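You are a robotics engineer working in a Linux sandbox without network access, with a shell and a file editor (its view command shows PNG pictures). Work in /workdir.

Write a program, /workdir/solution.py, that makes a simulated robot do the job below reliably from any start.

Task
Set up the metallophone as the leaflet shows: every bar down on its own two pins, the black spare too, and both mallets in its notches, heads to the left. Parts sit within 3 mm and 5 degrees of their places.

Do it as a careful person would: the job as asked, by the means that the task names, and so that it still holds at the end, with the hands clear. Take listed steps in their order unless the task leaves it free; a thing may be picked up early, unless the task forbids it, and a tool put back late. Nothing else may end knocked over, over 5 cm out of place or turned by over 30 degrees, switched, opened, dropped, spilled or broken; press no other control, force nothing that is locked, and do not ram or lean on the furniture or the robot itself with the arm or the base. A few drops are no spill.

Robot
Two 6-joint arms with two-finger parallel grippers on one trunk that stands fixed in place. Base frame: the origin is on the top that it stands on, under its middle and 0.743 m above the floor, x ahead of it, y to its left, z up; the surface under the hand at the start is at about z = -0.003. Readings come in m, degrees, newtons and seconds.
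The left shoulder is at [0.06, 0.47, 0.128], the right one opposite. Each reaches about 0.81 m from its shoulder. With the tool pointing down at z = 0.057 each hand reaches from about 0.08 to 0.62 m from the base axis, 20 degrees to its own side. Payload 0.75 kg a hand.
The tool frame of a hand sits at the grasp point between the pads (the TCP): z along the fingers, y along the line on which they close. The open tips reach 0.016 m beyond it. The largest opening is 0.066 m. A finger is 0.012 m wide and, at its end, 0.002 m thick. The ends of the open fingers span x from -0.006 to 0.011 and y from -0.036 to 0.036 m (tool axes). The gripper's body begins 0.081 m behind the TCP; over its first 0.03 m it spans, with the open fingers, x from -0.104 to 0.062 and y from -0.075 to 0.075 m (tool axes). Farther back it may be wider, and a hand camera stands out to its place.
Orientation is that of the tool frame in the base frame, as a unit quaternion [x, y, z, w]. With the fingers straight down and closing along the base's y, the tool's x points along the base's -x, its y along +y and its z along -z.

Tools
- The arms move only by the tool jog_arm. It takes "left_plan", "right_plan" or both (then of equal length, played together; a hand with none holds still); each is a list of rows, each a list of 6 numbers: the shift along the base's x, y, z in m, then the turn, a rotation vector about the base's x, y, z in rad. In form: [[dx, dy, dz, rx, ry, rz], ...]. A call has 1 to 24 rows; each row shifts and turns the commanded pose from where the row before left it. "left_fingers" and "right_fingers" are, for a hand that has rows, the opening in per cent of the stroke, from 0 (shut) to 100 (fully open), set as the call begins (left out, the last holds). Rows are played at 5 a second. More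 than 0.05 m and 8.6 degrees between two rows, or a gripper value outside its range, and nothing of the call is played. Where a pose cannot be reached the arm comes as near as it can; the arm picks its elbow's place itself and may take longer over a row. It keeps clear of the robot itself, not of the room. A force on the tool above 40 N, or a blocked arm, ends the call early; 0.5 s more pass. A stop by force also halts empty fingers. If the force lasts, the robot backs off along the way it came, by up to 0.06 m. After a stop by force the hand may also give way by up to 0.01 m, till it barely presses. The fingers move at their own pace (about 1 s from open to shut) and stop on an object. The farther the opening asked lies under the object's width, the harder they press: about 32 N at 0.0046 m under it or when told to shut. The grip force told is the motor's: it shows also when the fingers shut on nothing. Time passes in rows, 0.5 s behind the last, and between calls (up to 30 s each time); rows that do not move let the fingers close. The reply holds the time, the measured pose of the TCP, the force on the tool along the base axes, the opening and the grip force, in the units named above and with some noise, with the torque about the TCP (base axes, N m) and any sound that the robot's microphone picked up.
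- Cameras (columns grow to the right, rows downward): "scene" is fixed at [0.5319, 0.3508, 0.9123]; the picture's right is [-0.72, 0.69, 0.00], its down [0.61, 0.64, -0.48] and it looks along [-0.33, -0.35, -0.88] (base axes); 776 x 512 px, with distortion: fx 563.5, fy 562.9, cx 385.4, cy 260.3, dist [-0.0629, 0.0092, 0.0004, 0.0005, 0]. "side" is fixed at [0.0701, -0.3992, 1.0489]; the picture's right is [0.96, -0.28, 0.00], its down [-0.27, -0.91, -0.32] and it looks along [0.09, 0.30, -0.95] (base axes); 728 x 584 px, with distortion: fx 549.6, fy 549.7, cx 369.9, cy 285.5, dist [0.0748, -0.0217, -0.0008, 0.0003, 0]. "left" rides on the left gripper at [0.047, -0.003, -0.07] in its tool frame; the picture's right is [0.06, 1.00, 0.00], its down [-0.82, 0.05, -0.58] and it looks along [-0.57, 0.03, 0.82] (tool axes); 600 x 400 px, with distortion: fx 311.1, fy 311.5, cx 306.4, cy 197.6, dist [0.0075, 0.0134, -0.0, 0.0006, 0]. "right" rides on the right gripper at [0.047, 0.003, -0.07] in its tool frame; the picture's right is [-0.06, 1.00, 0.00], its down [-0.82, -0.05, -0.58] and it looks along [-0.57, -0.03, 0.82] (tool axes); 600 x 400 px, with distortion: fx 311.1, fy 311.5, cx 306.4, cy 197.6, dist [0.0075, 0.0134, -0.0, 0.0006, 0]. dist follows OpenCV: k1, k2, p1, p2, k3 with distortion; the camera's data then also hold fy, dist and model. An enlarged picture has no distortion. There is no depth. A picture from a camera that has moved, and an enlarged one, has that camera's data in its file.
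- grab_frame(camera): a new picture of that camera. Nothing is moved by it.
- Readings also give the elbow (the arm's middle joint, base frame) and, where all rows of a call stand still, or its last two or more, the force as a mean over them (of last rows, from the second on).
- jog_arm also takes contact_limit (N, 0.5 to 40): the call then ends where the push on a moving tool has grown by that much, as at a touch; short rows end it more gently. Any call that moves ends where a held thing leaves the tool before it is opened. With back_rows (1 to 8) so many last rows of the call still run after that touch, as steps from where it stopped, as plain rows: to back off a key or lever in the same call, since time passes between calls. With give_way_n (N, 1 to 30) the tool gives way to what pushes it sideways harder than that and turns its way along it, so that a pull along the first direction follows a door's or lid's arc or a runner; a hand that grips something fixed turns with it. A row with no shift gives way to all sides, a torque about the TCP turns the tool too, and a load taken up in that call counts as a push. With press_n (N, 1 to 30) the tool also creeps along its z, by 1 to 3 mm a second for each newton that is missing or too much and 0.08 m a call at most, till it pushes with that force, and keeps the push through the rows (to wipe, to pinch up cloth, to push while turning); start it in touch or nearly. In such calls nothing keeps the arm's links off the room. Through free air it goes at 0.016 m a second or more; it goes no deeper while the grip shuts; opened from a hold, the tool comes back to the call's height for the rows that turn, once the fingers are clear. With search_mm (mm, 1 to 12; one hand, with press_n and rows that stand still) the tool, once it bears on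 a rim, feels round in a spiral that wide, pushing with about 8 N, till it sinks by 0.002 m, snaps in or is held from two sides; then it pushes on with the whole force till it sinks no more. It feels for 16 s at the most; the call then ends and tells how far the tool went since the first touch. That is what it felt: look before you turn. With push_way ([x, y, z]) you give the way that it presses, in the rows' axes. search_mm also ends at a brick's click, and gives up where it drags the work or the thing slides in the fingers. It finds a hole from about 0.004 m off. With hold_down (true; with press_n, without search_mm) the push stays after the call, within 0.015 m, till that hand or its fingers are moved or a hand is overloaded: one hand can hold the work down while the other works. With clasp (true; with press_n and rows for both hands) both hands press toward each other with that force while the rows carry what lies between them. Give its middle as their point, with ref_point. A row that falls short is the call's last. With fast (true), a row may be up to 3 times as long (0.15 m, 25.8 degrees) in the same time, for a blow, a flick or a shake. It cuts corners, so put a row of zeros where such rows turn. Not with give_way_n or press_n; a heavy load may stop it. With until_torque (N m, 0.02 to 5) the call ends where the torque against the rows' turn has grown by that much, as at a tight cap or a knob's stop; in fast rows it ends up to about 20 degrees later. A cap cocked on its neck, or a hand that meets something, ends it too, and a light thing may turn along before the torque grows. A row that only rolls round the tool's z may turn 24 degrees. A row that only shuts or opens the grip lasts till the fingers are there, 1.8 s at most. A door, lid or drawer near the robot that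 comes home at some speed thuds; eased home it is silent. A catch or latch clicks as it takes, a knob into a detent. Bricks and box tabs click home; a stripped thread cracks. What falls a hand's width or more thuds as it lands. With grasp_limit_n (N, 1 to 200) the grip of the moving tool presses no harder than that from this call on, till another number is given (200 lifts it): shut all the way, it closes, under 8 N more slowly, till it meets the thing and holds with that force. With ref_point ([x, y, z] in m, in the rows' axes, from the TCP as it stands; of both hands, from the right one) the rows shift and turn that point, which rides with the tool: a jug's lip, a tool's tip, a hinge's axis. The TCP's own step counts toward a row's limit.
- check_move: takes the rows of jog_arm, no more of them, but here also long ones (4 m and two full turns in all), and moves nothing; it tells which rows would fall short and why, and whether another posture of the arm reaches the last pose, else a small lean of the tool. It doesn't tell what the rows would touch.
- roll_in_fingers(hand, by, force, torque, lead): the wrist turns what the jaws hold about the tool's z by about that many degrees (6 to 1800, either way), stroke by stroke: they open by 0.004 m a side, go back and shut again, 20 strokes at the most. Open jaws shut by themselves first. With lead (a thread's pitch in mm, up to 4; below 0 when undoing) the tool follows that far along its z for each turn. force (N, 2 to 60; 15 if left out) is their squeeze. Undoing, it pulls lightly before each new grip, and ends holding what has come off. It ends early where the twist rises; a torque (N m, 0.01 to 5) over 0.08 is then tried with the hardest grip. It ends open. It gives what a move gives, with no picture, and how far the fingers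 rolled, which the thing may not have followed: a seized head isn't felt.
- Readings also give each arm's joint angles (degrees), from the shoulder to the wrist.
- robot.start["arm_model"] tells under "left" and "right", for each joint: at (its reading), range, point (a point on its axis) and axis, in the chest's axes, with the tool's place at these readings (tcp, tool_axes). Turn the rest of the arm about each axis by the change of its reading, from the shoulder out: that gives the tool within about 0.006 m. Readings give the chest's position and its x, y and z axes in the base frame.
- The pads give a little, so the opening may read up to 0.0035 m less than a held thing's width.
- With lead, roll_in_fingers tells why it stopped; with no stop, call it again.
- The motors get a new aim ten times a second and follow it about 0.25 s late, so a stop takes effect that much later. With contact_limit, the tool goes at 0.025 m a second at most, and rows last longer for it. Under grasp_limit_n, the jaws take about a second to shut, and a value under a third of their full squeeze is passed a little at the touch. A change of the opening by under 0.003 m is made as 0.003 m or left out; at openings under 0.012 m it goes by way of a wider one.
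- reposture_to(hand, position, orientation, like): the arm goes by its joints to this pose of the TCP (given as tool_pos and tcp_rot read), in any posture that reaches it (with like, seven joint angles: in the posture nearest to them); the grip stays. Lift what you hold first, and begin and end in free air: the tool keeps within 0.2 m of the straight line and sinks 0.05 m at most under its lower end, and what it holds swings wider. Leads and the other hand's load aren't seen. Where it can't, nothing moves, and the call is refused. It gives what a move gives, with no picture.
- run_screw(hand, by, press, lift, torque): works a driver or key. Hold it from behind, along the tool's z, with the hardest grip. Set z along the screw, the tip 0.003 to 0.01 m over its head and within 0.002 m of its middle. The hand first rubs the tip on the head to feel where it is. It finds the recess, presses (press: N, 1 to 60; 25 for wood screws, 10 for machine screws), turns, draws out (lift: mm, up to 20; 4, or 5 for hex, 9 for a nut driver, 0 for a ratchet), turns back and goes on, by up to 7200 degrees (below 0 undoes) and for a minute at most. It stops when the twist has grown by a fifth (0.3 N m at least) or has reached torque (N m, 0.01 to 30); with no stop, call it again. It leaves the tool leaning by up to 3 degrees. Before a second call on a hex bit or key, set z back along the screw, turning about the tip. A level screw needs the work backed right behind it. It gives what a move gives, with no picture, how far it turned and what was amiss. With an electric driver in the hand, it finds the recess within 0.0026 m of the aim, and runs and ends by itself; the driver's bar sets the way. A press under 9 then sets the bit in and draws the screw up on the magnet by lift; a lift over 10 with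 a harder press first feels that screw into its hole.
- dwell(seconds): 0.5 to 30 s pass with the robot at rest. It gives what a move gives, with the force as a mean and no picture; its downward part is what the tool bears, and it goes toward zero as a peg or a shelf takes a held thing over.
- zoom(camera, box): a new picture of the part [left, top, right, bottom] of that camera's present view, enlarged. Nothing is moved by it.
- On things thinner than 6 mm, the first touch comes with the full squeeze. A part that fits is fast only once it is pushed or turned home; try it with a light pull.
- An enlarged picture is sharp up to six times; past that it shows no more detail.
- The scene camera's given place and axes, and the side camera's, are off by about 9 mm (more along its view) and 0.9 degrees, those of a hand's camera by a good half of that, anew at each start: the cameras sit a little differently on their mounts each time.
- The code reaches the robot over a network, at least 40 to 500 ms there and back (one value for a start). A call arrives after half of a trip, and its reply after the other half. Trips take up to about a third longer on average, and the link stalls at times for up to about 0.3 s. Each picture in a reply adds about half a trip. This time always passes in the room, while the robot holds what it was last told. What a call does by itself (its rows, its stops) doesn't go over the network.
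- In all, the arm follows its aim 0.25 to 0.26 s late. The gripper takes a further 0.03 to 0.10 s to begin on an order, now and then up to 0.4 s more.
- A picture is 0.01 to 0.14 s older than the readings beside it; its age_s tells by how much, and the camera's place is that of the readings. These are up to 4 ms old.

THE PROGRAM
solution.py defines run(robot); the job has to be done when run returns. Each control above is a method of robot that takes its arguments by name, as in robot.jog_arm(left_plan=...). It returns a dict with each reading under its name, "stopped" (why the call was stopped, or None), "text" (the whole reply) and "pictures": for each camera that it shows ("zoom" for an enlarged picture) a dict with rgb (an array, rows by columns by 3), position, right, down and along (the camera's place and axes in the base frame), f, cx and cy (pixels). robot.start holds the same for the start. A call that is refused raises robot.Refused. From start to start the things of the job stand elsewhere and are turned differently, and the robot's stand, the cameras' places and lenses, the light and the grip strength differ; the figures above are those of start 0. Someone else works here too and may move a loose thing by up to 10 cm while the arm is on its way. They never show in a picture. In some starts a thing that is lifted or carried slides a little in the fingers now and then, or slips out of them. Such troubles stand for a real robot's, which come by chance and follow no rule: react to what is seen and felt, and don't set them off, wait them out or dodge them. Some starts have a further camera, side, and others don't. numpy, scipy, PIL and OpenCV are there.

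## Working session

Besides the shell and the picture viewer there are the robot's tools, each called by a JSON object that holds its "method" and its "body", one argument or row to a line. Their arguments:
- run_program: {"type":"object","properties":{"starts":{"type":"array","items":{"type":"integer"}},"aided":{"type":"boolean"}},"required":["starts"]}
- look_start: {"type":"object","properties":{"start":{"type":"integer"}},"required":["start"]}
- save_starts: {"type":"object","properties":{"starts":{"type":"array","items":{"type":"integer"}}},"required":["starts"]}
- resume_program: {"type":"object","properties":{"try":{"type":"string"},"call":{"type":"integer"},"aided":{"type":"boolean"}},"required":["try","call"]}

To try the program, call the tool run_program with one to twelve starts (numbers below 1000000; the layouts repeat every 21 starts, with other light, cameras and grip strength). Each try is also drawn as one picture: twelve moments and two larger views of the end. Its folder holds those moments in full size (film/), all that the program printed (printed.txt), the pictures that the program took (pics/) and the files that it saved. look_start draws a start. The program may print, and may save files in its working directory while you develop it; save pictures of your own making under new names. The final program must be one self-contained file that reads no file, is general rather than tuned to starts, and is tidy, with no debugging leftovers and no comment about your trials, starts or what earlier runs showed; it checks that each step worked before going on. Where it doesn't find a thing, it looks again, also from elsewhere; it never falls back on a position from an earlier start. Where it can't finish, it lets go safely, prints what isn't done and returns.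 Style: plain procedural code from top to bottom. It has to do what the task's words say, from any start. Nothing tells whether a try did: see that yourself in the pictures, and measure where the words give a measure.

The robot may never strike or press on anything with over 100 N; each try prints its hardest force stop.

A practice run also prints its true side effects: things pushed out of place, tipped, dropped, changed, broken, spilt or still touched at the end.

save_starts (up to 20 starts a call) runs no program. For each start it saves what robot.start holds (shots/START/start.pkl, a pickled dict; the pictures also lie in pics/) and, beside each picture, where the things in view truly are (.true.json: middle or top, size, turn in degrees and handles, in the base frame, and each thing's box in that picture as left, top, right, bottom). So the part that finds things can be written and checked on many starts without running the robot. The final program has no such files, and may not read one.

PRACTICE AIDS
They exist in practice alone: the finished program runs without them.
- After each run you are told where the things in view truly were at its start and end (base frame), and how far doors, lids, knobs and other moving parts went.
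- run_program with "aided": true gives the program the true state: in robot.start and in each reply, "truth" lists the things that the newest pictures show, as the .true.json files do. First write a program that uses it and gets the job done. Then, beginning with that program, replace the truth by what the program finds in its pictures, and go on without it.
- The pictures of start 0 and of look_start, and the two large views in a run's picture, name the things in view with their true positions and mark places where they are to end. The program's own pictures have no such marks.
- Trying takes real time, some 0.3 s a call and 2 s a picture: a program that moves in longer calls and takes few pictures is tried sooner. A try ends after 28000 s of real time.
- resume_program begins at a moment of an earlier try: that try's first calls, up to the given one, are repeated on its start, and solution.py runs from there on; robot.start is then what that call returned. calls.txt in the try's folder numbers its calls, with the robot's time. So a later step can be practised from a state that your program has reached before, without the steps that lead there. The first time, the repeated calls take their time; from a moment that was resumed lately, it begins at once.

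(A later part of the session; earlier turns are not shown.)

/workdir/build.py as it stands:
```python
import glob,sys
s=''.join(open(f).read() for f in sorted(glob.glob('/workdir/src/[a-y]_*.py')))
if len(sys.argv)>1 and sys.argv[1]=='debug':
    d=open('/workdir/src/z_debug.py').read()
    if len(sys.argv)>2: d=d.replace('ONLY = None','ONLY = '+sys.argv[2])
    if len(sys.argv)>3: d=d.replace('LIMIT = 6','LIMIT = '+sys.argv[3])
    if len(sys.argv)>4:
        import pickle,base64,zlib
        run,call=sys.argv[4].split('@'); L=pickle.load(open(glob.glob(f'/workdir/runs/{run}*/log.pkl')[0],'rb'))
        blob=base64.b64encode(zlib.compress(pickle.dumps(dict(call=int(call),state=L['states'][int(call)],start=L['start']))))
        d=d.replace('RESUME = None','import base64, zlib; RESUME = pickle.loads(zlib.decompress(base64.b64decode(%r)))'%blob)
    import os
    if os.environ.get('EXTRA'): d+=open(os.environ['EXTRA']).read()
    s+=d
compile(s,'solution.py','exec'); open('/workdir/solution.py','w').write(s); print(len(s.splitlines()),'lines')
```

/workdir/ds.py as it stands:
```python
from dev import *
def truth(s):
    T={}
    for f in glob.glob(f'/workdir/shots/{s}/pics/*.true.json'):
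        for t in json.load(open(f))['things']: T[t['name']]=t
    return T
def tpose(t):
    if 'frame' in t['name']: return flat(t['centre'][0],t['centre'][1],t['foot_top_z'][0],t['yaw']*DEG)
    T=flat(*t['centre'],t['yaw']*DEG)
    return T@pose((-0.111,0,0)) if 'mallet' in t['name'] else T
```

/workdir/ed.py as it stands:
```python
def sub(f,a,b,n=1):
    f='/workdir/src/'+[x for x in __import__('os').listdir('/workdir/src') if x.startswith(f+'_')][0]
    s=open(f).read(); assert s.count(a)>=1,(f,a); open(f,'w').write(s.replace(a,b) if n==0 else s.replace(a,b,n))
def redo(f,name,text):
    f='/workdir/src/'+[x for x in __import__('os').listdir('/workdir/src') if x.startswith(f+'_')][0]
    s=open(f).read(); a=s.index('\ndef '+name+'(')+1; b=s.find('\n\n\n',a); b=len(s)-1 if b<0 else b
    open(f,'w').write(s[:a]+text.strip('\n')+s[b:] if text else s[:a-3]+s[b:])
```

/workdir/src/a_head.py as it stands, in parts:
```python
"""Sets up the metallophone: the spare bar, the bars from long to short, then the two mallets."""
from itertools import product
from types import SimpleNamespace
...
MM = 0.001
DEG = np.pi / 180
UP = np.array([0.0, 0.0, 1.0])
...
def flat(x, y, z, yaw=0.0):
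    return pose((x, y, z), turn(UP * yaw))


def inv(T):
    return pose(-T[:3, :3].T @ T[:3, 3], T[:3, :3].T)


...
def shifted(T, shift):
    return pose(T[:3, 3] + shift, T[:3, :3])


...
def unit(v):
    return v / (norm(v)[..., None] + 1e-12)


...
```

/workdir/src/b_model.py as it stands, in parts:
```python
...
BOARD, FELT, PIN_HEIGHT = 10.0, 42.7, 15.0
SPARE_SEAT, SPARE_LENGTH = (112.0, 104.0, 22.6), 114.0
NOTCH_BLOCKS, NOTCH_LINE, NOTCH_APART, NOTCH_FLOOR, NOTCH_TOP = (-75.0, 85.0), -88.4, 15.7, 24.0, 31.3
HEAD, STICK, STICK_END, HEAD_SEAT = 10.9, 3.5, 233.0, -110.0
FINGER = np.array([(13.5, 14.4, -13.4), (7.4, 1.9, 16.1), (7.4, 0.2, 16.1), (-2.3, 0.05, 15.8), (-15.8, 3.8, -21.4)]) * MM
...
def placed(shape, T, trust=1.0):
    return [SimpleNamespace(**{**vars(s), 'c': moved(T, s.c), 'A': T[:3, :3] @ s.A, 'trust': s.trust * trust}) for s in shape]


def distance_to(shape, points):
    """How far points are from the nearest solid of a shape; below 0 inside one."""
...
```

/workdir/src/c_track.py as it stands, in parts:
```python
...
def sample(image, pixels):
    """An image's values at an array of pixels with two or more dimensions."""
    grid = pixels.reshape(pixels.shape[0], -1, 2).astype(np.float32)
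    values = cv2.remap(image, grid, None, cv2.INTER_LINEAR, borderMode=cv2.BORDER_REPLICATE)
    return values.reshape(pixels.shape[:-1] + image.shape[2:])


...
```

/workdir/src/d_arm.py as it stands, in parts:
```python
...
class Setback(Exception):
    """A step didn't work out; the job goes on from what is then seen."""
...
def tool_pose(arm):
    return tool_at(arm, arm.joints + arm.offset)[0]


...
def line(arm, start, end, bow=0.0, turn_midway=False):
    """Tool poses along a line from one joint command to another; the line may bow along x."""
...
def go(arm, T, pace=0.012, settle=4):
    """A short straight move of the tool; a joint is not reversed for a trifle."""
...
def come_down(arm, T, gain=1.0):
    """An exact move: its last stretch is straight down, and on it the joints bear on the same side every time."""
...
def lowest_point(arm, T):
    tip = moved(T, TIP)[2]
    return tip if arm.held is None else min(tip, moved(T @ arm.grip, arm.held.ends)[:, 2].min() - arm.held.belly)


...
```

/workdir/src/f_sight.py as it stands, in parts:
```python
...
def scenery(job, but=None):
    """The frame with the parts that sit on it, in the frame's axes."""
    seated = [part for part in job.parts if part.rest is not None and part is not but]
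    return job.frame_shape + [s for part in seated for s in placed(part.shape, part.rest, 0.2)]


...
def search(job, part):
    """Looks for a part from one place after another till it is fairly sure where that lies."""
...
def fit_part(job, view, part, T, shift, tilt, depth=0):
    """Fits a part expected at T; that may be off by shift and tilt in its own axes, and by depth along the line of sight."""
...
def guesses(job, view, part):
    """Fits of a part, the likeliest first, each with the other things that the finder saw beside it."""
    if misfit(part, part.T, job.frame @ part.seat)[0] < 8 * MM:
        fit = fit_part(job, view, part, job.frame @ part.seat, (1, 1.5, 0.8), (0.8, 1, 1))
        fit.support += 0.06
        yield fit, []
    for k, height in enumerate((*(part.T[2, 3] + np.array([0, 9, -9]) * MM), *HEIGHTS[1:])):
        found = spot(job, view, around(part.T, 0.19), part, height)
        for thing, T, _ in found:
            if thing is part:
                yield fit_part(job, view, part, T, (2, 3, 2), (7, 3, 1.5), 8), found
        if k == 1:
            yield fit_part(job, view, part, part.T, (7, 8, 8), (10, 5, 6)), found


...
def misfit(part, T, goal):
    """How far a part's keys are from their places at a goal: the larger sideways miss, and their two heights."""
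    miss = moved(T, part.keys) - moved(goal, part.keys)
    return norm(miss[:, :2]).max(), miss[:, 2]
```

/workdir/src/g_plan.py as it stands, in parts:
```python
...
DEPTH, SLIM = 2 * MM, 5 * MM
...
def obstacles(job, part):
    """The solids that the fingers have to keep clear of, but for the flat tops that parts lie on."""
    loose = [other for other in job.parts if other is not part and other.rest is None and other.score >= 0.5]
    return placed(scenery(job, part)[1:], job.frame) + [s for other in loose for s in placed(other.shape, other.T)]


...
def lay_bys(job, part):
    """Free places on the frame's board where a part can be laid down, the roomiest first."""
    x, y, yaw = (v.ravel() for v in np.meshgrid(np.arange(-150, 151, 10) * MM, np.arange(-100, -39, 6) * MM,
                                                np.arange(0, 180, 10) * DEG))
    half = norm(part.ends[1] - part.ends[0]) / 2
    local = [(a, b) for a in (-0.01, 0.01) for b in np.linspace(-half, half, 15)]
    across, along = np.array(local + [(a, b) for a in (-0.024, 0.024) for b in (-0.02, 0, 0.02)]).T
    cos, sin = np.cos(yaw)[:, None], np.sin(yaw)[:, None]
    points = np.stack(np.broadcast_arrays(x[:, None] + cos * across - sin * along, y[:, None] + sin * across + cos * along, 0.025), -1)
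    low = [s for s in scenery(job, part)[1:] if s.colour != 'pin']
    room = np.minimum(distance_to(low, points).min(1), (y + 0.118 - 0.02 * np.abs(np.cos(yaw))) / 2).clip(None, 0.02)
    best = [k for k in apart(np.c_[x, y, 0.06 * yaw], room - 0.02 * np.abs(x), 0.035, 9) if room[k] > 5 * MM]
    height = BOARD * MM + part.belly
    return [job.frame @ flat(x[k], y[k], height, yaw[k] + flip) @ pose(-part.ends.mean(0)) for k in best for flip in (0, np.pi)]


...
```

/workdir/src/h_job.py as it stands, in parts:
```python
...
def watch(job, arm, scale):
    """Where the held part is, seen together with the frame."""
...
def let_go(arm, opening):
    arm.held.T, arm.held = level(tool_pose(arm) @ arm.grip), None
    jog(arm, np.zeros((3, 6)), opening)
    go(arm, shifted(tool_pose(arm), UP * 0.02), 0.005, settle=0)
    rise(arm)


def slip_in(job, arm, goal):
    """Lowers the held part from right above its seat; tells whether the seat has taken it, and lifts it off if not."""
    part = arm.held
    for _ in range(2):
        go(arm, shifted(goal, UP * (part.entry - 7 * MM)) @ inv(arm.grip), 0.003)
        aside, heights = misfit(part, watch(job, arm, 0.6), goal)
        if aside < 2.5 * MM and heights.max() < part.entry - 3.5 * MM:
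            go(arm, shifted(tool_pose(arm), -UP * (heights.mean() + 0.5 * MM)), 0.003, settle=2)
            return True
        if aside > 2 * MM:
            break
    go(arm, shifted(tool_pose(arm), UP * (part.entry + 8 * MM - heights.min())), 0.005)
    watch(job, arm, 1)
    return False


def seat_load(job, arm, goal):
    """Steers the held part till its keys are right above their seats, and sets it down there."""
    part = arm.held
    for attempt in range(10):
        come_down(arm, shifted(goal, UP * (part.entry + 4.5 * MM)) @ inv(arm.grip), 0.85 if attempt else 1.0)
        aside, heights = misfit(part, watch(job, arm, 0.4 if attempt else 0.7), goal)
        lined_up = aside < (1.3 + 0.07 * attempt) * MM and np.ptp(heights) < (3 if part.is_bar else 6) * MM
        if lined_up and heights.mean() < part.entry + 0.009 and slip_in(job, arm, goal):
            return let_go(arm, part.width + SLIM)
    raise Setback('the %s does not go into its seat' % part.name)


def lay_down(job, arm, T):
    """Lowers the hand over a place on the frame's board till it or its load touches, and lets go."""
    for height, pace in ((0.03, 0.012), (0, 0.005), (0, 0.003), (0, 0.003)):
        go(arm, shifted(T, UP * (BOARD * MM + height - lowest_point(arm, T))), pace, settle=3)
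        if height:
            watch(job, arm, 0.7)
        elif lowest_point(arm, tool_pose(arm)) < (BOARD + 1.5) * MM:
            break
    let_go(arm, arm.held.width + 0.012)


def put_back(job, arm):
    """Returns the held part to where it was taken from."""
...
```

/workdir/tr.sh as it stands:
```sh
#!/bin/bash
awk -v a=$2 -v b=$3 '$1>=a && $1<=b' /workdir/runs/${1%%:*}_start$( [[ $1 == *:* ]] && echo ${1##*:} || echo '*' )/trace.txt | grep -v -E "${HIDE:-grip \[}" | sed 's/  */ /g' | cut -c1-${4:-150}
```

View /workdir/m0.png

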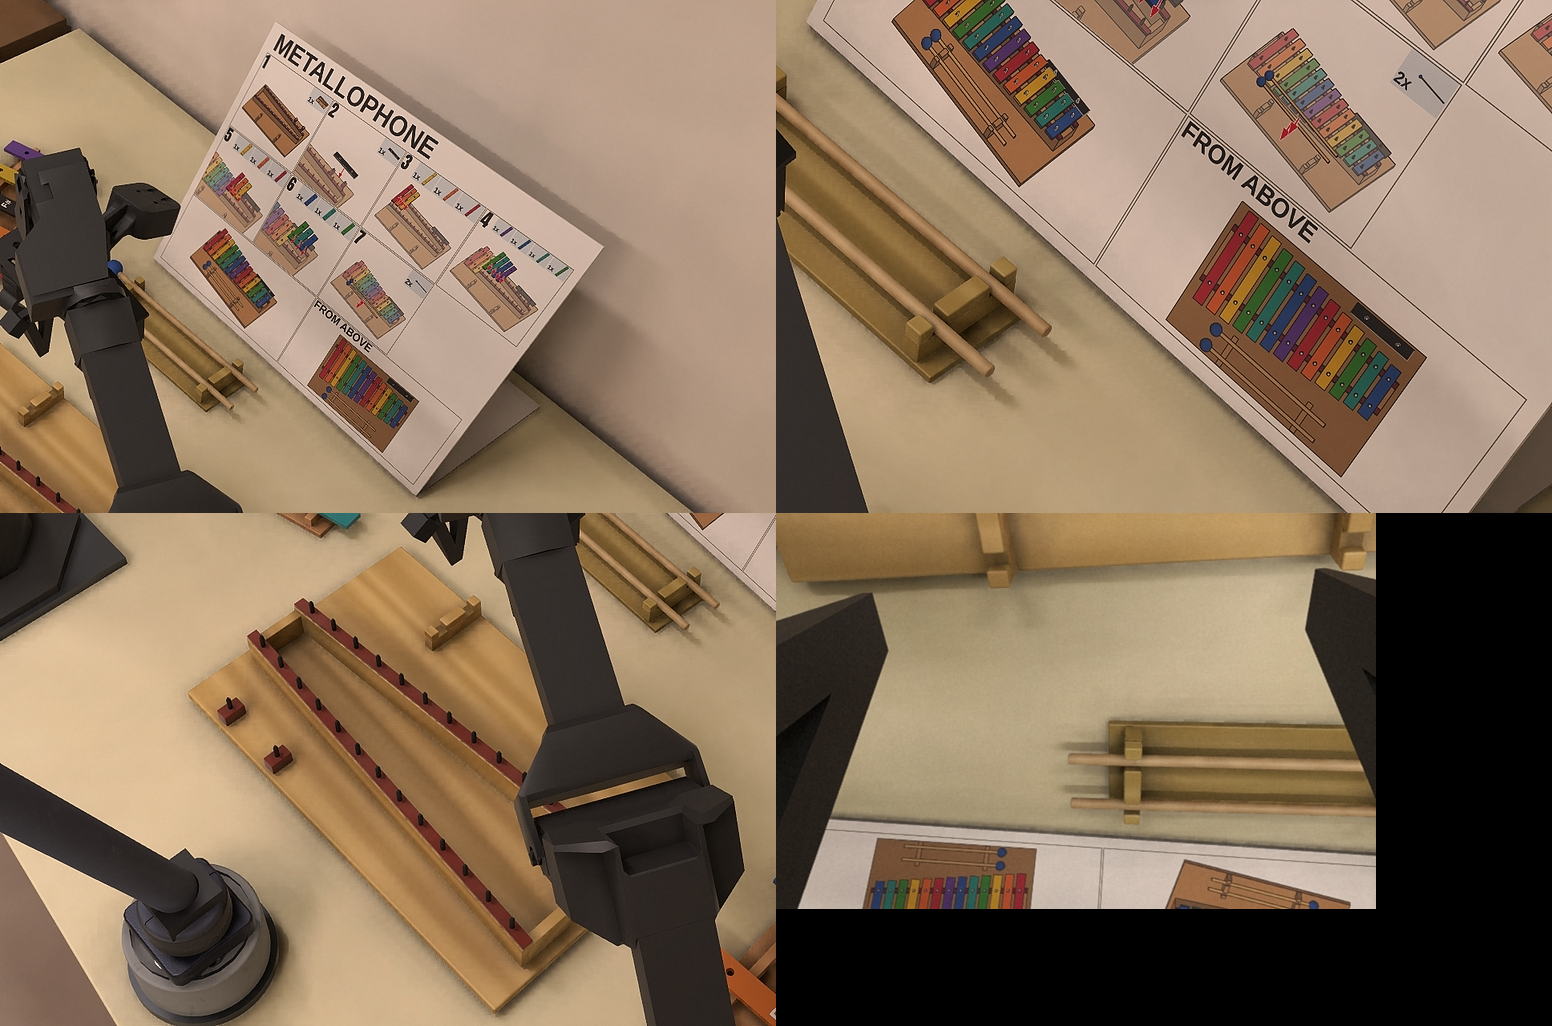

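```bash
cd /workdir && python3 - <<'E'
from dev import *
im=np.array(Image.open('runs/003_start3/pics/003_zoom.png').convert('RGB')).astype(np.float32)
# board outline by edge lines
C=np.array([[1243-776,201],[1426-776,352],[1345-776,476],[1167-776,317]],float)
lines=[]
g=im[...,2]
for a,b in zip(C,np.roll(C,-1,0)):
    t=unit(b-a); n=np.array([t[1],-t[0]]); P=[]
    for u in np.linspace(.08,.92,40):
        o=np.arange(-4,4.01,.25); p=a+(b-a)*u+o[:,None]*n
        v=sample(g[...,None],p[None])[0].ravel(); d=np.gradient(cv2.GaussianBlur(v[None],(0,0),2)[0]); P.append(p[d.argmax()])
    vx,vy,x,y=cv2.fitLine(np.float32(P),cv2.DIST_HUBER,0,.01,.01).ravel(); lines.append(np.cross([x,y,1],[x+vx,y+vy,1]))
K=np.array([np.cross(lines[k-1],lines[k]) for k in range(4)]); K=K[:,:2]/K[:,2:]; print(K)
S=4; D=np.float32([[-190,118],[190,118],[190,-118],[-190,-118]])
H=cv2.getPerspectiveTransform(np.float32(K),np.float32((D*[1,-1]+[200,128])*S))
w=cv2.warpPerspective(im,H,(400*S,256*S),flags=cv2.INTER_CUBIC)
blue=((w[...,2]-w[...,0])>15).astype(np.uint8); n,l,st,ce=cv2.connectedComponentsWithStats(blue)
for s,c in zip(st[1:],ce[1:]):
    if s[4]>500: print(s[2:4]/S,(c/S-[200,128])*[1,-1])
w=np.clip(w*1.4,0,255).astype(np.uint8)
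for x in (-110,-75,85,123,-162,162,0): cv2.line(w,((x+200)*S,0),((x+200)*S,256*S),(0,255,255),1)
Image.fromarray(w[560:]).save('m0.png')
E
```

```text
[[465.766 199.598]
 [650.891 356.948]
 [564.879 477.062]
 [388.739 319.213]]
[ 18.  142.5] [-53.982  26.546]
[ 18.75 136.75] [-26.947  26.653]
[17.75 97.5 ] [134.23   26.346]
[19.   91.75] [161.158  26.455]
[18.   18.25] [-109.114  -72.826]
[17.75 18.5 ] [-109.145 -103.648]
```

View /workdir/m0.png

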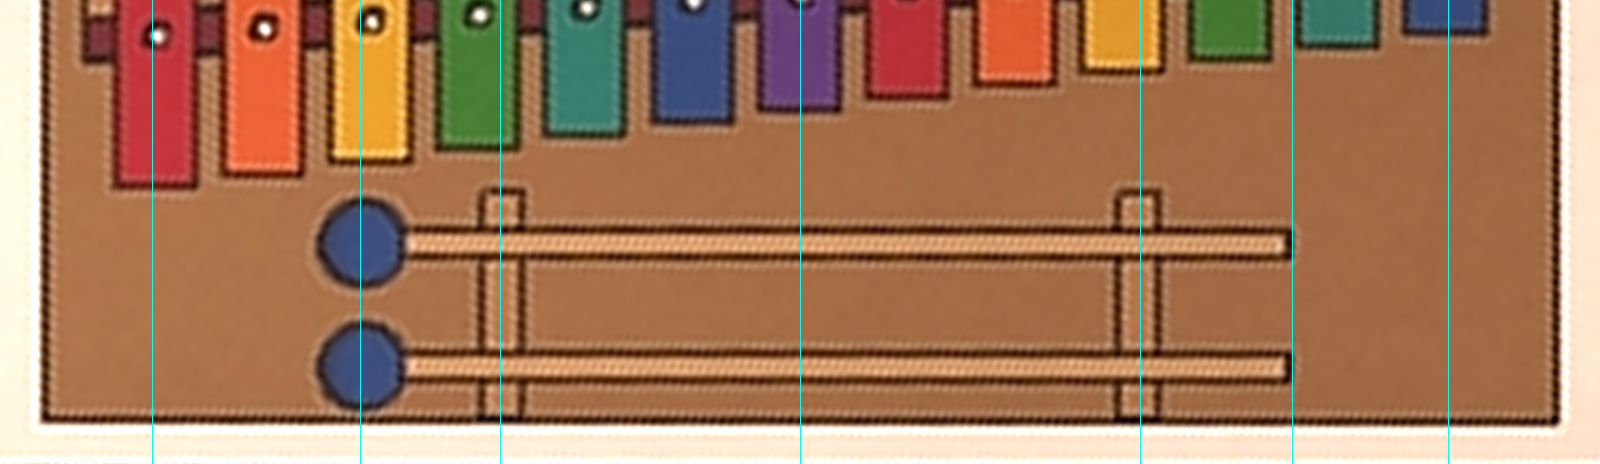

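```bash
cd /workdir && HIDE="spot|worth" ./tr.sh 023:21 404 420 140; python3 vw.py 023:21 2 1.0 p409 p411 p416 p418 2>&1 | tail -1
```

```text
 404 983.6 fit#239 teal sup 0.88 n 204 off 0.5 [-0.2 0.4 0.9] [-0.3 -0.7 0. ] 1.0 0.8 0.5
 404 983.6 tip [-0.4 12.8 -5.5] True
 406 988.8 go l [ 92.6 262.6 40.3] left [-0.1 1.8 0.2] [-0.1 -0.2 0.5] w 18.8
 407 990.7 go l [ 92.5 264.4 103.3] left [ 0.4 0. -0. ] [ 0.1 0. -0. ] w 18.8
 407 990.7 deliver
 409 998.8 travel l [213. -72.9 103.3] left [ 7. 2.5 -4.4] [0.6 0.1 0.7] w 18.8
 410 998.8 fit#240 teal sup 0.88 n 175 off 0.6 [ 0.1 0.3 -0.1] [-0.5 -0. 0.4] 1.0 0.5 0.8
 410 998.8 grip [-0. 12.6 -5.4] w 18.8
 410 998.8 fit#241 frame sup 0.77 n 113 off 0.7 [ 1.1 -1.2 -1.2] [-0.1 -0.2 -0.2] 
 410 998.8 lay_down
 411 1002.9 go l [213. -72.9 55.3] left [ 0.1 -2.5 0.4] [ 0.1 -0.1 0. ] w 18.8
 412 1002.9 fit#242 teal sup 0.90 n 179 off 0.2 [-0. -0. -0.1] [ 0.3 -0. -0. ] 1.0 0.5 0.9
 412 1002.9 grip [-0. 12.6 -5.3] w 18.8
 412 1002.9 fit#243 frame sup 0.73 n 55 off 0.8 [-0.8 -0.5 1. ] [ 0.1 0.1 -0.2] 
 413 1007.4 go l [213. -72.9 25.3] left [-1.7 -3.3 13.6] [-1.1 -0.3 -0.5] w 18.8
 414 1010.5 !! stopped in row 11 (left hand): the held thing left the tool; the commanded pose is now the measured one []
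 414 1010.5 SETBACK the left arm was stopped: stopped in row 11 (left hand): the held thing left the tool; the commanded pose is now the mea
 414 1010.5 advance ======== short teal bar
 414 1010.5 plan right cost 3.2 way 1 place 12 open 33 lean 0 seat
 414 1010.5 inspect
 415 1013.4 go l [212.3 -74.1 103.3] left [ 0.4 0.7 -0.1] [ 0.4 0. -0.1] w 2.2
 417 1023.6 travel l [328.2 437.1 220. ] left [-4.8 -0.6 -2.3] [0.2 1. 0. ] w 66.0
 419 1031.8 travel r [223.9 -82.4 104. ] left [-0.1 -0.5 -7. ] [-0.4 -0.6 0. ] w 65.7
 420 1031.8 fit#244 frame sup 0.67 n 125 off 2.4 [ 0.2 -6.1 0.4] [ 0.4 0.3 -0.1] 
 420 1031.8 fit#245 frame sup 0.68 n 125 off 0.8 [ 0.2 -6.1 0.5] [ 0.4 0.4 -0.1] 
 420 1031.8 misfit 177.82 [-15.5 -15.5]
 420 1031.8 fit#246 teal sup 1.00 n 165 off 5.0 [0.4 9.2 4.8] [25.7 4.8 -2.9] 1.0 1.0 1.0
 420 1031.8 misfit 168.56 [-22.6 1.3]
 420 1031.8 at [215. -70.4 34.8] yaw -114.6 tilt 25.5 
 420 1031.8 plan right cost -0.9 way -1 place -18 open 40 lean 20 seat
 420 1031.8 take
KeyError: 409
```

```bash
cd /workdir && python3 vw.py 023:21 2 1.0 240+241 242+243 246+244 2>&1 | tail -1
```

```text
(223, 223)
```

View /workdir/m0.png

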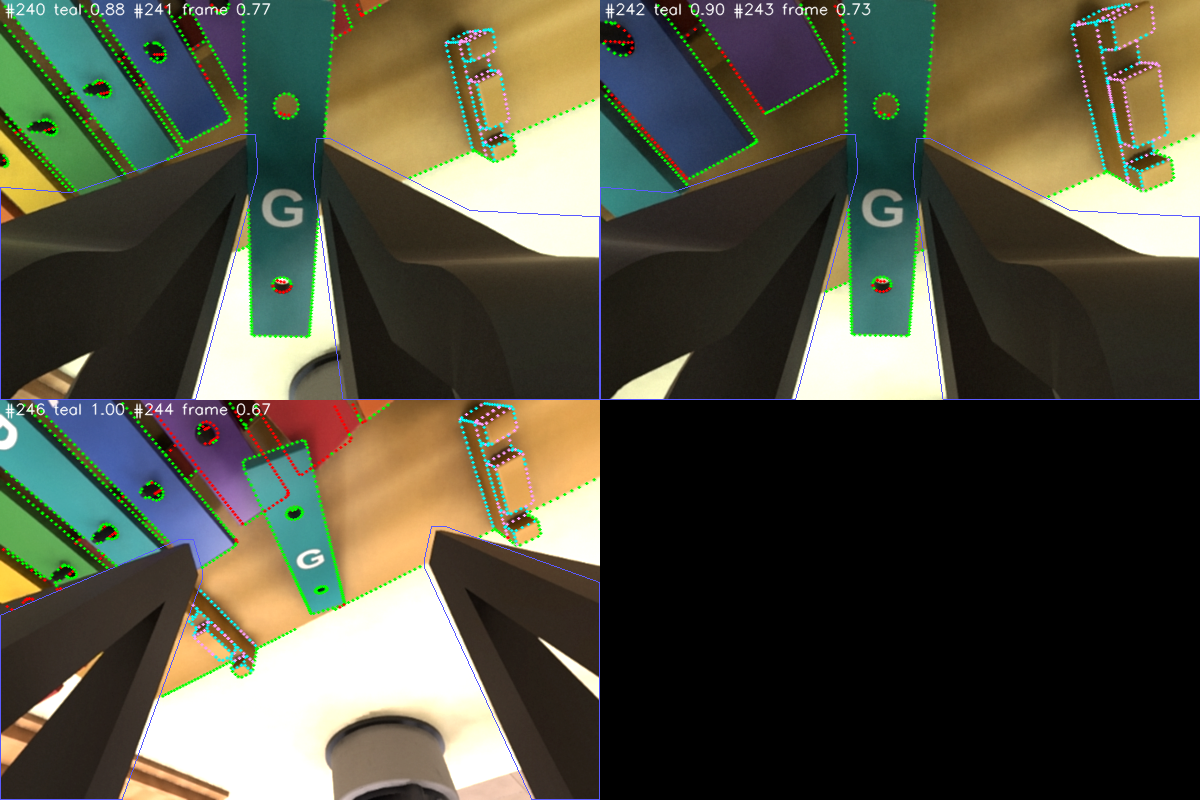

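```bash
cd /workdir && cp -r src old/src_v5 && python3 - <<'E'
from ed import *
sub('b',"(-75.0, 85.0), -88.4, 15.7, 24.0, 31.3","(-75.0, 85.0), -88.5, 15.5, 24.0, 31.3")
sub('b',"HEAD, STICK, STICK_END, HEAD_SEAT = 10.9, 3.5, 233.0, -110.0","HEAD, STICK, STICK_END, HEAD_SEAT = 10.7, 3.35, 233.0, -110.0")
sub('g',"""    points = np.stack(np.broadcast_arrays(x[:, None] + cos * across - sin * along, y[:, None] + sin * across + cos * along, 0.025), -1)
    low = [s for s in scenery(job, part)[1:] if s.colour != 'pin']
    room = np.minimum(distance_to(low, points).min(1), (y + 0.118 - 0.02 * np.abs(np.cos(yaw))) / 2).clip(None, 0.02)
""","""    points = np.stack(np.broadcast_arrays(x[:, None] + cos * across - sin * along, y[:, None] + sin * across + cos * along,
                                          np.reshape([0.025, 0.045], (2, 1, 1))), -1)
    low = [s for s in placed(obstacles(job, part), inv(job.frame)) if s.colour != 'pin']
    room = np.minimum(distance_to(low, points).min((0, 2)), (y + 0.118 - 0.02 * np.abs(np.cos(yaw))) / 2).clip(None, 0.02)
""")
E
grep -H SETBACK runs/*/trace.txt | sed 's/runs.//; s/.trace.txt//; s/  */ /g' | cut -c1-130 | grep -E "left the|not seen in|get hold"; for d in runs/*/; do [ -f $d/trace.txt ] && echo -n "$(basename $d):$(grep -c ' deliver' $d/trace.txt) "; done
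```

```text
013_start12: 368 848.0 SETBACK the spare black bar is not seen in the fingers
013_start12: 370 850.1 SETBACK the spare black bar is not seen in the fingers
013_start12: 372 852.4 SETBACK the spare black bar is not seen in the fingers
013_start12: 374 854.6 SETBACK the spare black bar is not seen in the fingers
013_start12: 376 856.9 SETBACK the spare black bar is not seen in the fingers
013_start12: 378 859.1 SETBACK the spare black bar is not seen in the fingers
013_start12: 380 861.2 SETBACK the spare black bar is not seen in the fingers
013_start12: 382 863.5 SETBACK the spare black bar is not seen in the fingers
013_start12: 384 865.6 SETBACK the spare black bar is not seen in the fingers
013_start12: 386 867.9 SETBACK the spare black bar is not seen in the fingers
013_start12: 388 870.1 SETBACK the spare black bar is not seen in the fingers
013_start12: 390 872.3 SETBACK the spare black bar is not seen in the fingers
013_start12: 392 874.4 SETBACK the spare black bar is not seen in the fingers
013_start12: 394 876.7 SETBACK the spare black bar is not seen in the fingers
013_start12: 396 878.9 SETBACK the spare black bar is not seen in the fingers
013_start12: 398 881.0 SETBACK the spare black bar is not seen in the fingers
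013_start12: 400 883.2 SETBACK the spare black bar is not seen in the fingers
013_start12: 402 885.4 SETBACK the spare black bar is not seen in the fingers
014_start12: 165 323.4 SETBACK the first mallet is not seen in the fingers
016_start0: 161 415.4 SETBACK the left arm was stopped: stopped in row 4 (left hand): the held thing left the tool; the commanded 
016_start0: 588 1552.0 SETBACK the right arm was stopped: stopped in row 16 (right hand): the held thing left the tool; the comman
016_start1: 414 963.4 SETBACK the fingers did not get hold of the short yellow bar
016_start1: 438 1004.3 SETBACK the fingers did not get hold of the short yellow bar
016_start1: 461 1029.6 SETBACK the fingers did not get hold of the short yellow bar
016_start1: 485 1066.7 SETBACK the fingers did not get hold of the short yellow bar
016_start1: 508 1092.6 SETBACK the fingers did not get hold of the short yellow bar
016_start1: 533 1137.2 SETBACK the fingers did not get hold of the short yellow bar
016_start1: 551 1169.4 SETBACK the fingers did not get hold of the short yellow bar
016_start1: 574 1202.0 SETBACK the fingers did not get hold of the short yellow bar
019_start0: 700 1713.2 SETBACK the short blue bar is not seen in the fingers
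019_start0: 789 1954.7 SETBACK the right arm was stopped: stopped in row 7 (right hand): the held thing left the tool; the command
020_start1: 444 1029.4 SETBACK the right arm was stopped: stopped in row 9 (right hand): the held thing left the tool; the command
022_start16: 199 459.4 SETBACK the fingers did not get hold of the long teal bar
022_start16: 222 503.6 SETBACK the fingers did not get hold of the long teal bar
023_start21: 414 1010.5 SETBACK the left arm was stopped: stopped in row 11 (left hand): the held thing left the tool; the command
013_start12:0 014_start12:0 016_start0:21 016_start1:14 019_start0:32 020_start1:23 021_start16:2 022_start16:23 023_start21:23 023_start22:21 
```

```bash
cd /workdir && for a in "016:0 156 161" "016:0 583 588" "019:0 783 789" "020:1 439 444"; do echo "-- $a"; HIDE="spot|worth|frame sup" ./tr.sh $a 120; done; python3 - <<'E'
import re,glob
# jumps of the grip between successive measurements
for d in sorted(glob.glob('/workdir/runs/0[12]*/trace.txt')):
    last=None; out=[]
    for l in open(d):
        m=re.search(r'^\s*(\d+).* (tip|grip) \[\s*(\S+)\s+(\S+)\s+(\S+?)\s*\]',l)
        if m:
            v=[float(x) for x in m.groups()[2:]]
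            if m[2]=='grip' and last and (abs(v[1]-last[1])>3 or abs(v[2]-last[2])>2.5): out.append('%s(%.0f,%.0f)'%(m[1],v[1]-last[1],v[2]-last[2]))
            last=v
    print(d.split('/')[-2],' '.join(out))
E
```

```text
-- 016:0 156 161
 156 406.0 fit#105 yellow sup 0.93 n 243 off 0.3 [-0.1 0.5 0.3] [-0.1 -0.1 0. ] 0.9 0.9 1.0
 156 406.0 tip [ -4.3 -16.9 -8.8] True
 157 409.0 go l [263.7 235.6 27.1] left [ 2. -0.5 3.1] [ 0. -0.4 -0.4] w 39.8
 158 409.0 fit#106 yellow sup 0.75 n 189 off 1.4 [ 0.7 -2.1 2.9] [-1.8 -0.1 0.3] 0.8 1.0 0.3
 158 409.0 fit#107 yellow sup 0.87 n 210 off 0.3 [-0.1 -0.4 -0.7] [ 0.2 -0.3 -0. ] 0.9 0.9 1.0
 158 409.0 tip [ 2.3 -18.6 -0.7] True
 160 413.3 go l [266.2 234.7 52.6] left [ 0.4 0.8 -0.6] [ 0.2 -0. -0.1] w 18.9
 161 415.4 !! stopped in row 4 (left hand): the held thing left the tool; the commanded pose is now the measured one tim
 161 415.4 SETBACK the left arm was stopped: stopped in row 4 (left hand): the held thing left the tool; the commanded p
 161 415.4 advance ======== long yellow bar
 161 415.4 plan left cost 2.5 way -1 place -18 open 40 lean 0 seat
 161 415.4 inspect
-- 016:0 583 588
 583 1529.7 fit#453 blue sup 0.94 n 170 off 1.3 [ 0. -0.8 -1.3] [-1.8 -0. -0.2] 1.0 1.0 0.8
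 583 1529.7 grip [-0. -0.7 -3. ] w 18.9
 583 1529.7 SETBACK the frame is not where it was
 583 1529.7 advance ======== short blue bar
 583 1529.7 locate_frame
 585 1540.4 travel r [ 309.8 -469.8 220. ] left [-0.1 1.9 3.2] [-0.1 -0.2 -0.2] w 18.9
 586 1540.4 deliver
 588 1552.0 !! stopped in row 16 (right hand): the held thing left the tool; the commanded pose is now the measured one 
 588 1552.0 SETBACK the right arm was stopped: stopped in row 16 (right hand): the held thing left the tool; the command
-- 019:0 783 789
 783 1943.0 travel r [ 339.1 -448.7 103.4] left [0.9 0.8 1. ] [ 0.2 -0.2 0.3] w 65.9
 784 1947.0 down r [ 339.1 -448.7 42.4] left [-1. 2.4 -1.9] [-0.1 0.2 0.4] w 39.9
 785 1947.0 fit#558 blue sup 0.87 n 174 off 1.5 [-0.3 0.4 2.2] [-2.4 0.4 0.3] 0.9 0.7 0.9
 785 1947.0 tip [ 0.7 -16.7 9.7] True
 786 1949.7 go r [ 338.6 -448.1 26.2] left [ 0.6 -1.1 -0.3] [ 0.2 0.2 -0.6] w 39.9
 787 1949.7 fit#559 blue sup 0.92 n 206 off 0.4 [-0.3 0.2 0.3] [0.4 0.5 0. ] 0.9 1.0 1.0
 787 1949.7 tip [ 0.3 -20.1 -4.7] True
 789 1954.7 !! stopped in row 7 (right hand): the held thing left the tool; the commanded pose is now the measured one [
 789 1954.7 SETBACK the right arm was stopped: stopped in row 7 (right hand): the held thing left the tool; the commande
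 789 1954.7 advance ======== short blue bar
 789 1954.7 plan right cost 4.2 way -1 place -18 open 40 lean 10 seat
 789 1954.7 inspect
-- 020:1 439 444
 439 1016.5 go r [336.3 29.2 55.3] left [ 1.2 0.9 -5. ] [-0.2 0.1 0.2] w 18.8
 440 1016.5 fit#256 blue sup 0.88 n 199 off 0.2 [ 0. 0. -0.] [ 0. 0. -0.] 0.9 1.0 0.8
 440 1016.5 grip [-0.1 18.9 -3.9] w 18.8
 440 1016.5 SETBACK the frame is not where it was
 440 1016.5 advance ======== short blue bar
 440 1016.5 locate_frame
 441 1019.3 go r [337.6 30.3 103.3] left [-0.7 -1.1 -1.1] [-0.5 0.4 -0.1] w 18.8
 442 1023.5 travel r [ 310.1 -469.9 220. ] left [-4.6 -0.8 2. ] [0.4 1.3 0.2] w 18.8
 443 1023.5 deliver
 444 1029.4 !! stopped in row 9 (right hand): the held thing left the tool; the commanded pose is now the measured one [
 444 1029.4 SOUND [('heard', 'thud')]
 444 1029.4 SETBACK the right arm was stopped: stopped in row 9 (right hand): the held thing left the tool; the commande
 444 1029.4 advance ======== short blue bar
 444 1029.4 plan right cost 7.2 way 1 place 6 open 40 lean 0 RELAY
 444 1029.4 inspect
013_start12 
014_start12 78(-19,-2) 121(8,0)
016_start0 371(0,3) 522(-0,-3)
016_start1 159(4,1)
019_start0 711(1,-9) 717(-4,-2) 719(-2,3) 756(0,-3)
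020_start1 118(-1,-3)
021_start16 
022_start16 504(-0,-4) 593(-0,-4) 677(-0,-7)
023_start21 384(0,-3) 617(3,-3)
023_start22 
```

```bash
cd /workdir && python3 - <<'E'
from ed import *
sub('a',"from itertools import product","from itertools import cycle, product")
sub('f',"""        fit = fit_part(job, view, part, job.frame @ part.seat, (1, 1.5, 0.8), (0.8, 1, 1))
""","""        shift, tilt = ((1, 1.5, 0.8), (0.8, 1, 1)) if part.is_bar else ((1.5, 4, 0.4), (0.3, 1, 1))
        fit = fit_part(job, view, part, job.frame @ part.seat, shift, tilt)
""")
sub('h',"""        if aside > 2 * MM:
            break""","""        if aside > 2 * MM or (not part.is_bar and np.ptp(heights) > 4.5 * MM):
            break""")
redo('h','seat_load','''
def seat_load(job, arm, seat):
    """Steers the held part till its keys are right above their seats, and sets it down; a new try swings it a little."""
    part, goal, swings = arm.held, seat, cycle((0.35, -0.35, 0, 0.7, -0.7))
    for attempt in range(12):
        come_down(arm, shifted(goal, UP * (part.entry + 4.5 * MM)) @ inv(arm.grip), 0.85 if attempt else 1.0)
        aside, heights = misfit(part, watch(job, arm, 0.4 if attempt else 0.7), goal)
        lined_up = aside < (1.3 + 0.06 * attempt) * MM and np.ptp(heights) < (3 if part.is_bar else 6) * MM
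        if lined_up and heights.mean() < part.entry + 0.009:
            if slip_in(job, arm, goal):
                return let_go(arm, part.width + SLIM)
            goal = seat @ flat(0, 0, 0, next(swings) * DEG)
    raise Setback('the %s does not go into its seat' % part.name)
''')
redo('h','lay_down','''
def lay_down(job, arm, T):
    """Lowers the hand over a place on the frame's board till it or its load touches, and lets go."""
    go(arm, shifted(T, UP * (BOARD * MM + 0.03 - lowest_point(arm, T))), settle=3)
    watch(job, arm, 0.7)
    held_back, gap = 0.0, 1.0
    while gap > 1.5 * MM and held_back < 7 * MM:
        go(arm, shifted(T, UP * (BOARD * MM - lowest_point(arm, T))), 0.004, settle=3)
        gap = lowest_point(arm, tool_pose(arm)) - BOARD * MM
        held_back += gap
    let_go(arm, arm.held.width + 0.012)
''')
E
python3 build.py debug None 12; cat t18.py | head -30
```

```text
1794 lines
from ds import *
import time
def mk(s):
    st=pickle.load(open(f'shots/{s}/start.pkl','rb')); rb=SimpleNamespace(start=st)
    job=SimpleNamespace(robot=rb,arms=[make_arm(rb,'left'),make_arm(rb,'right')],parts=leaflet_steps(),frame_shape=frame_shape())
    T=truth(s); z=T['metallophone frame']['foot_top_z'][0]
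    job.frame=shifted(tpose(T['metallophone frame']),-UP*z)
    for p in job.parts:
        p.grips=grips_for(p); p.score=1
        if p.is_bar:
            if p.name in T: p.T=shifted(tpose(T[p.name]),-UP*z)
            else: print('missing',p.name); p.score=0
        else: p.T=shifted(tpose(T['ball mallet']),-UP*z)@flat(0,0,0,-np.pi/2)@pose((0.034*(p.name[0]=='s'),0,0))
    for a in job.arms: a.parked=True
    return job
if __name__=='__main__':
  for s in range(int(sys.argv[1]),int(sys.argv[2])):
    job=mk(s); out=[]; t0=time.time()
    for p in job.parts:
        if p.score==0: continue
        txt=''
        for k in range(3):
            try: m=plan_move(job,p)
            except Setback as e: txt+='FAIL'; break
            ln=lambda T: round(np.degrees(np.arccos(min(1,-(T@m.grip)[2,2]))))
            txt+='%s%.0f%s%s%s'%(m.arm.name[0].upper(),m.cost,'/%d,%d'%(ln(p.T),ln(job.frame@m.goal)) if ln(p.T) else '','@%d'%(m.place*1000) if p.is_bar and abs(m.place)>0.02 else '','' if m.seating else '>')+("e%.0f"%(1000*elbow_out(m.arm,above(m.arm,p.T@m.grip))) if elbow_out(m.arm,above(m.arm,p.T@m.grip))>0.03 else "")+('!%.0f'%(1000*room_at_shoulders(job,(p.T@m.grip)[None],m.opening)[0]) if room_at_shoulders(job,(p.T@m.grip)[None],m.opening)[0]<0.014 else '')
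            p.T=job.frame@m.goal
            if m.seating: break
        p.rest=p.seat; out.append(txt)
    print(s,'%.0fs'%(time.time()-t0),' '.join(out),flush=True)
```

```bash
cd /workdir && (python3 t18.py 0 11 > o1.txt & python3 t18.py 11 21 > o2.txt; wait); cat o1.txt o2.txt | cut -c1-220
```

```text
0 19s L6>R2 L2e33 R5/10,10 L3 R3 L4/10,10 R3 L7/30,30 R3 L8>R3 R3 R3 L8/10,10>R3 R3 R2/12,0 R2
1 17s L1 L8>R3/10,10 R4e32 L8>R4 R3 L5/10,10e34 R3 L3 R3 L3 R7/30,30e34 R5/10,10 L3 R8>L3 R2/12,0 R2/12,0
2 14s L3/20,20 L2 R9/10,10>L4 L3 R8/30,30 L3 R4/10,10e30 L3 R3 L3 R4/10,10 R3 L8>R3 R3 L2 L2
3 20s L1 L7>R2 R4 L6/20,20 R3 L3 R3 L3 R3 L3 R5/20,20 R8>L3 L3 R8>L3 L2 L2
4 24s L1 L7/10,10>R2 R4 L9/10,10>R3 R3 L9/10,10>R3 R3 L8/10,10>R3 R3 L4 R3 R3 L3 R4/10,10 R3/24,0 R2/16,16
5 21s L6>R1 L2 R4 L4 R3 L4/10,10 R3 L8/30,30 R3 L8>R3 R3 R3 L8>R3 R3 R1 R1
6 19s L6/30,30 L2/10,10 R9/10,10>e34L4 L3 R3 L5/20,20 R3 L3 R3 L8>R3 R6/20,20e33 R3 L9/10,10>e34R4/10,10 R3 R1 R2
7 14s L5/30,30 L2/10,10 R9/10,10e34 L3 R3 L4/10,10 R3 L4 R3 L8>R3 R5/20,20 R3 L8/10,10>R3 R3 L2/10,16 R3/16,10
8 16s L4/20,20 L2 R9/10,10>L4 L3 R8>L3 L3 R8/30,30 L3 R4 L3 R5/20,20 R3 L7/30,30 R3 L2/12,0 L2
9 7s L1 L3 R4 L3 R3 L3 R3 L3 R4/10,10 L3 R4/10,10e31 R5/20,20 L3 R8>L3 L2/16,10 L2/10,10
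10 27s L4/20,20 L2 R8>L4 L3 R8>L3 L4/10,10e32 R5/10,10 L3 R3 L4 R3 R9/7,7>R3 L8>e33R3 R3 L1 L2
11 25s L6>R1 L2 R8>L4 L3 R8/30,30 L5e34 R3 L4/10,10 R3 L5/20,20 R3 R9/7,7>R3 L8>R3 R3 L3/24,0 L2/16,10
12 14s L5/20,20 L2/10,10e31 R6/20,20 L3 R3 L4/10,10e34 R3 L3 R3 L8>R3 R3 R3 L9/10,10>R4/10,10 R3 R2/12,0 R2
13 14s L8/30,30 L2 R6/20,20 L3 R4/10,10 L4/10,10e33 R3 L3 R3 L8>R3 R3 R3 L8/10,10>e31R3 R3 R2/16,10 R2/10,10
14 27s L6/10,10>R1 L2 R4 L3 R3 L3 R3 L8>R3 R3 L8/10,10>R3 R3 R3 L8/10,10>R3 R3 R2/12,0 R1
15 25s L1 L7>R2 R4 L8>R3 R3 L8>R3 R3 L4 R3 L3 R3 R9/7,7>R3 L3 R5/20,20 R2/12,0 R2/12,0
16 29s L1 L2 R8>L4 L3 R8>L3 L19/21,21@-66>e33!13L3 R8>L3 L3 R4/10,10 L3 R4/10,10 R3 L3 R3 L2 L2
17 16s L2/10,10 L2 R8>L4 L3 R8>L3 L6/20,20e33 R9/30,30 L3 R3 L3 R3 R3 L4/10,10e33 R3 L2 L2
18 19s L5/30,30 L4/20,20 R8>L4 L3 R4/10,10 L5/20,20 R3 L3 R3 L5/10,10 R3 R9/7,7>R3 L10/20,20>R3 R3 L2/10,10 R2/12,0
19 25s L6>R1 L2e33 R4 L3 R3 L5/20,20e34 R3 L4/10,10 R3 L8>R3 R9/30,30!9 R3 L8/10,10>e34R3 R3 R1 R1
20 9s L5/20,20 L2/10,10 R6/20,20 L5/20,20 R3 L3 R3 L4e34 R3 L6/20,20 R3 R3 L8>e33R3 R3 L3 L4
```

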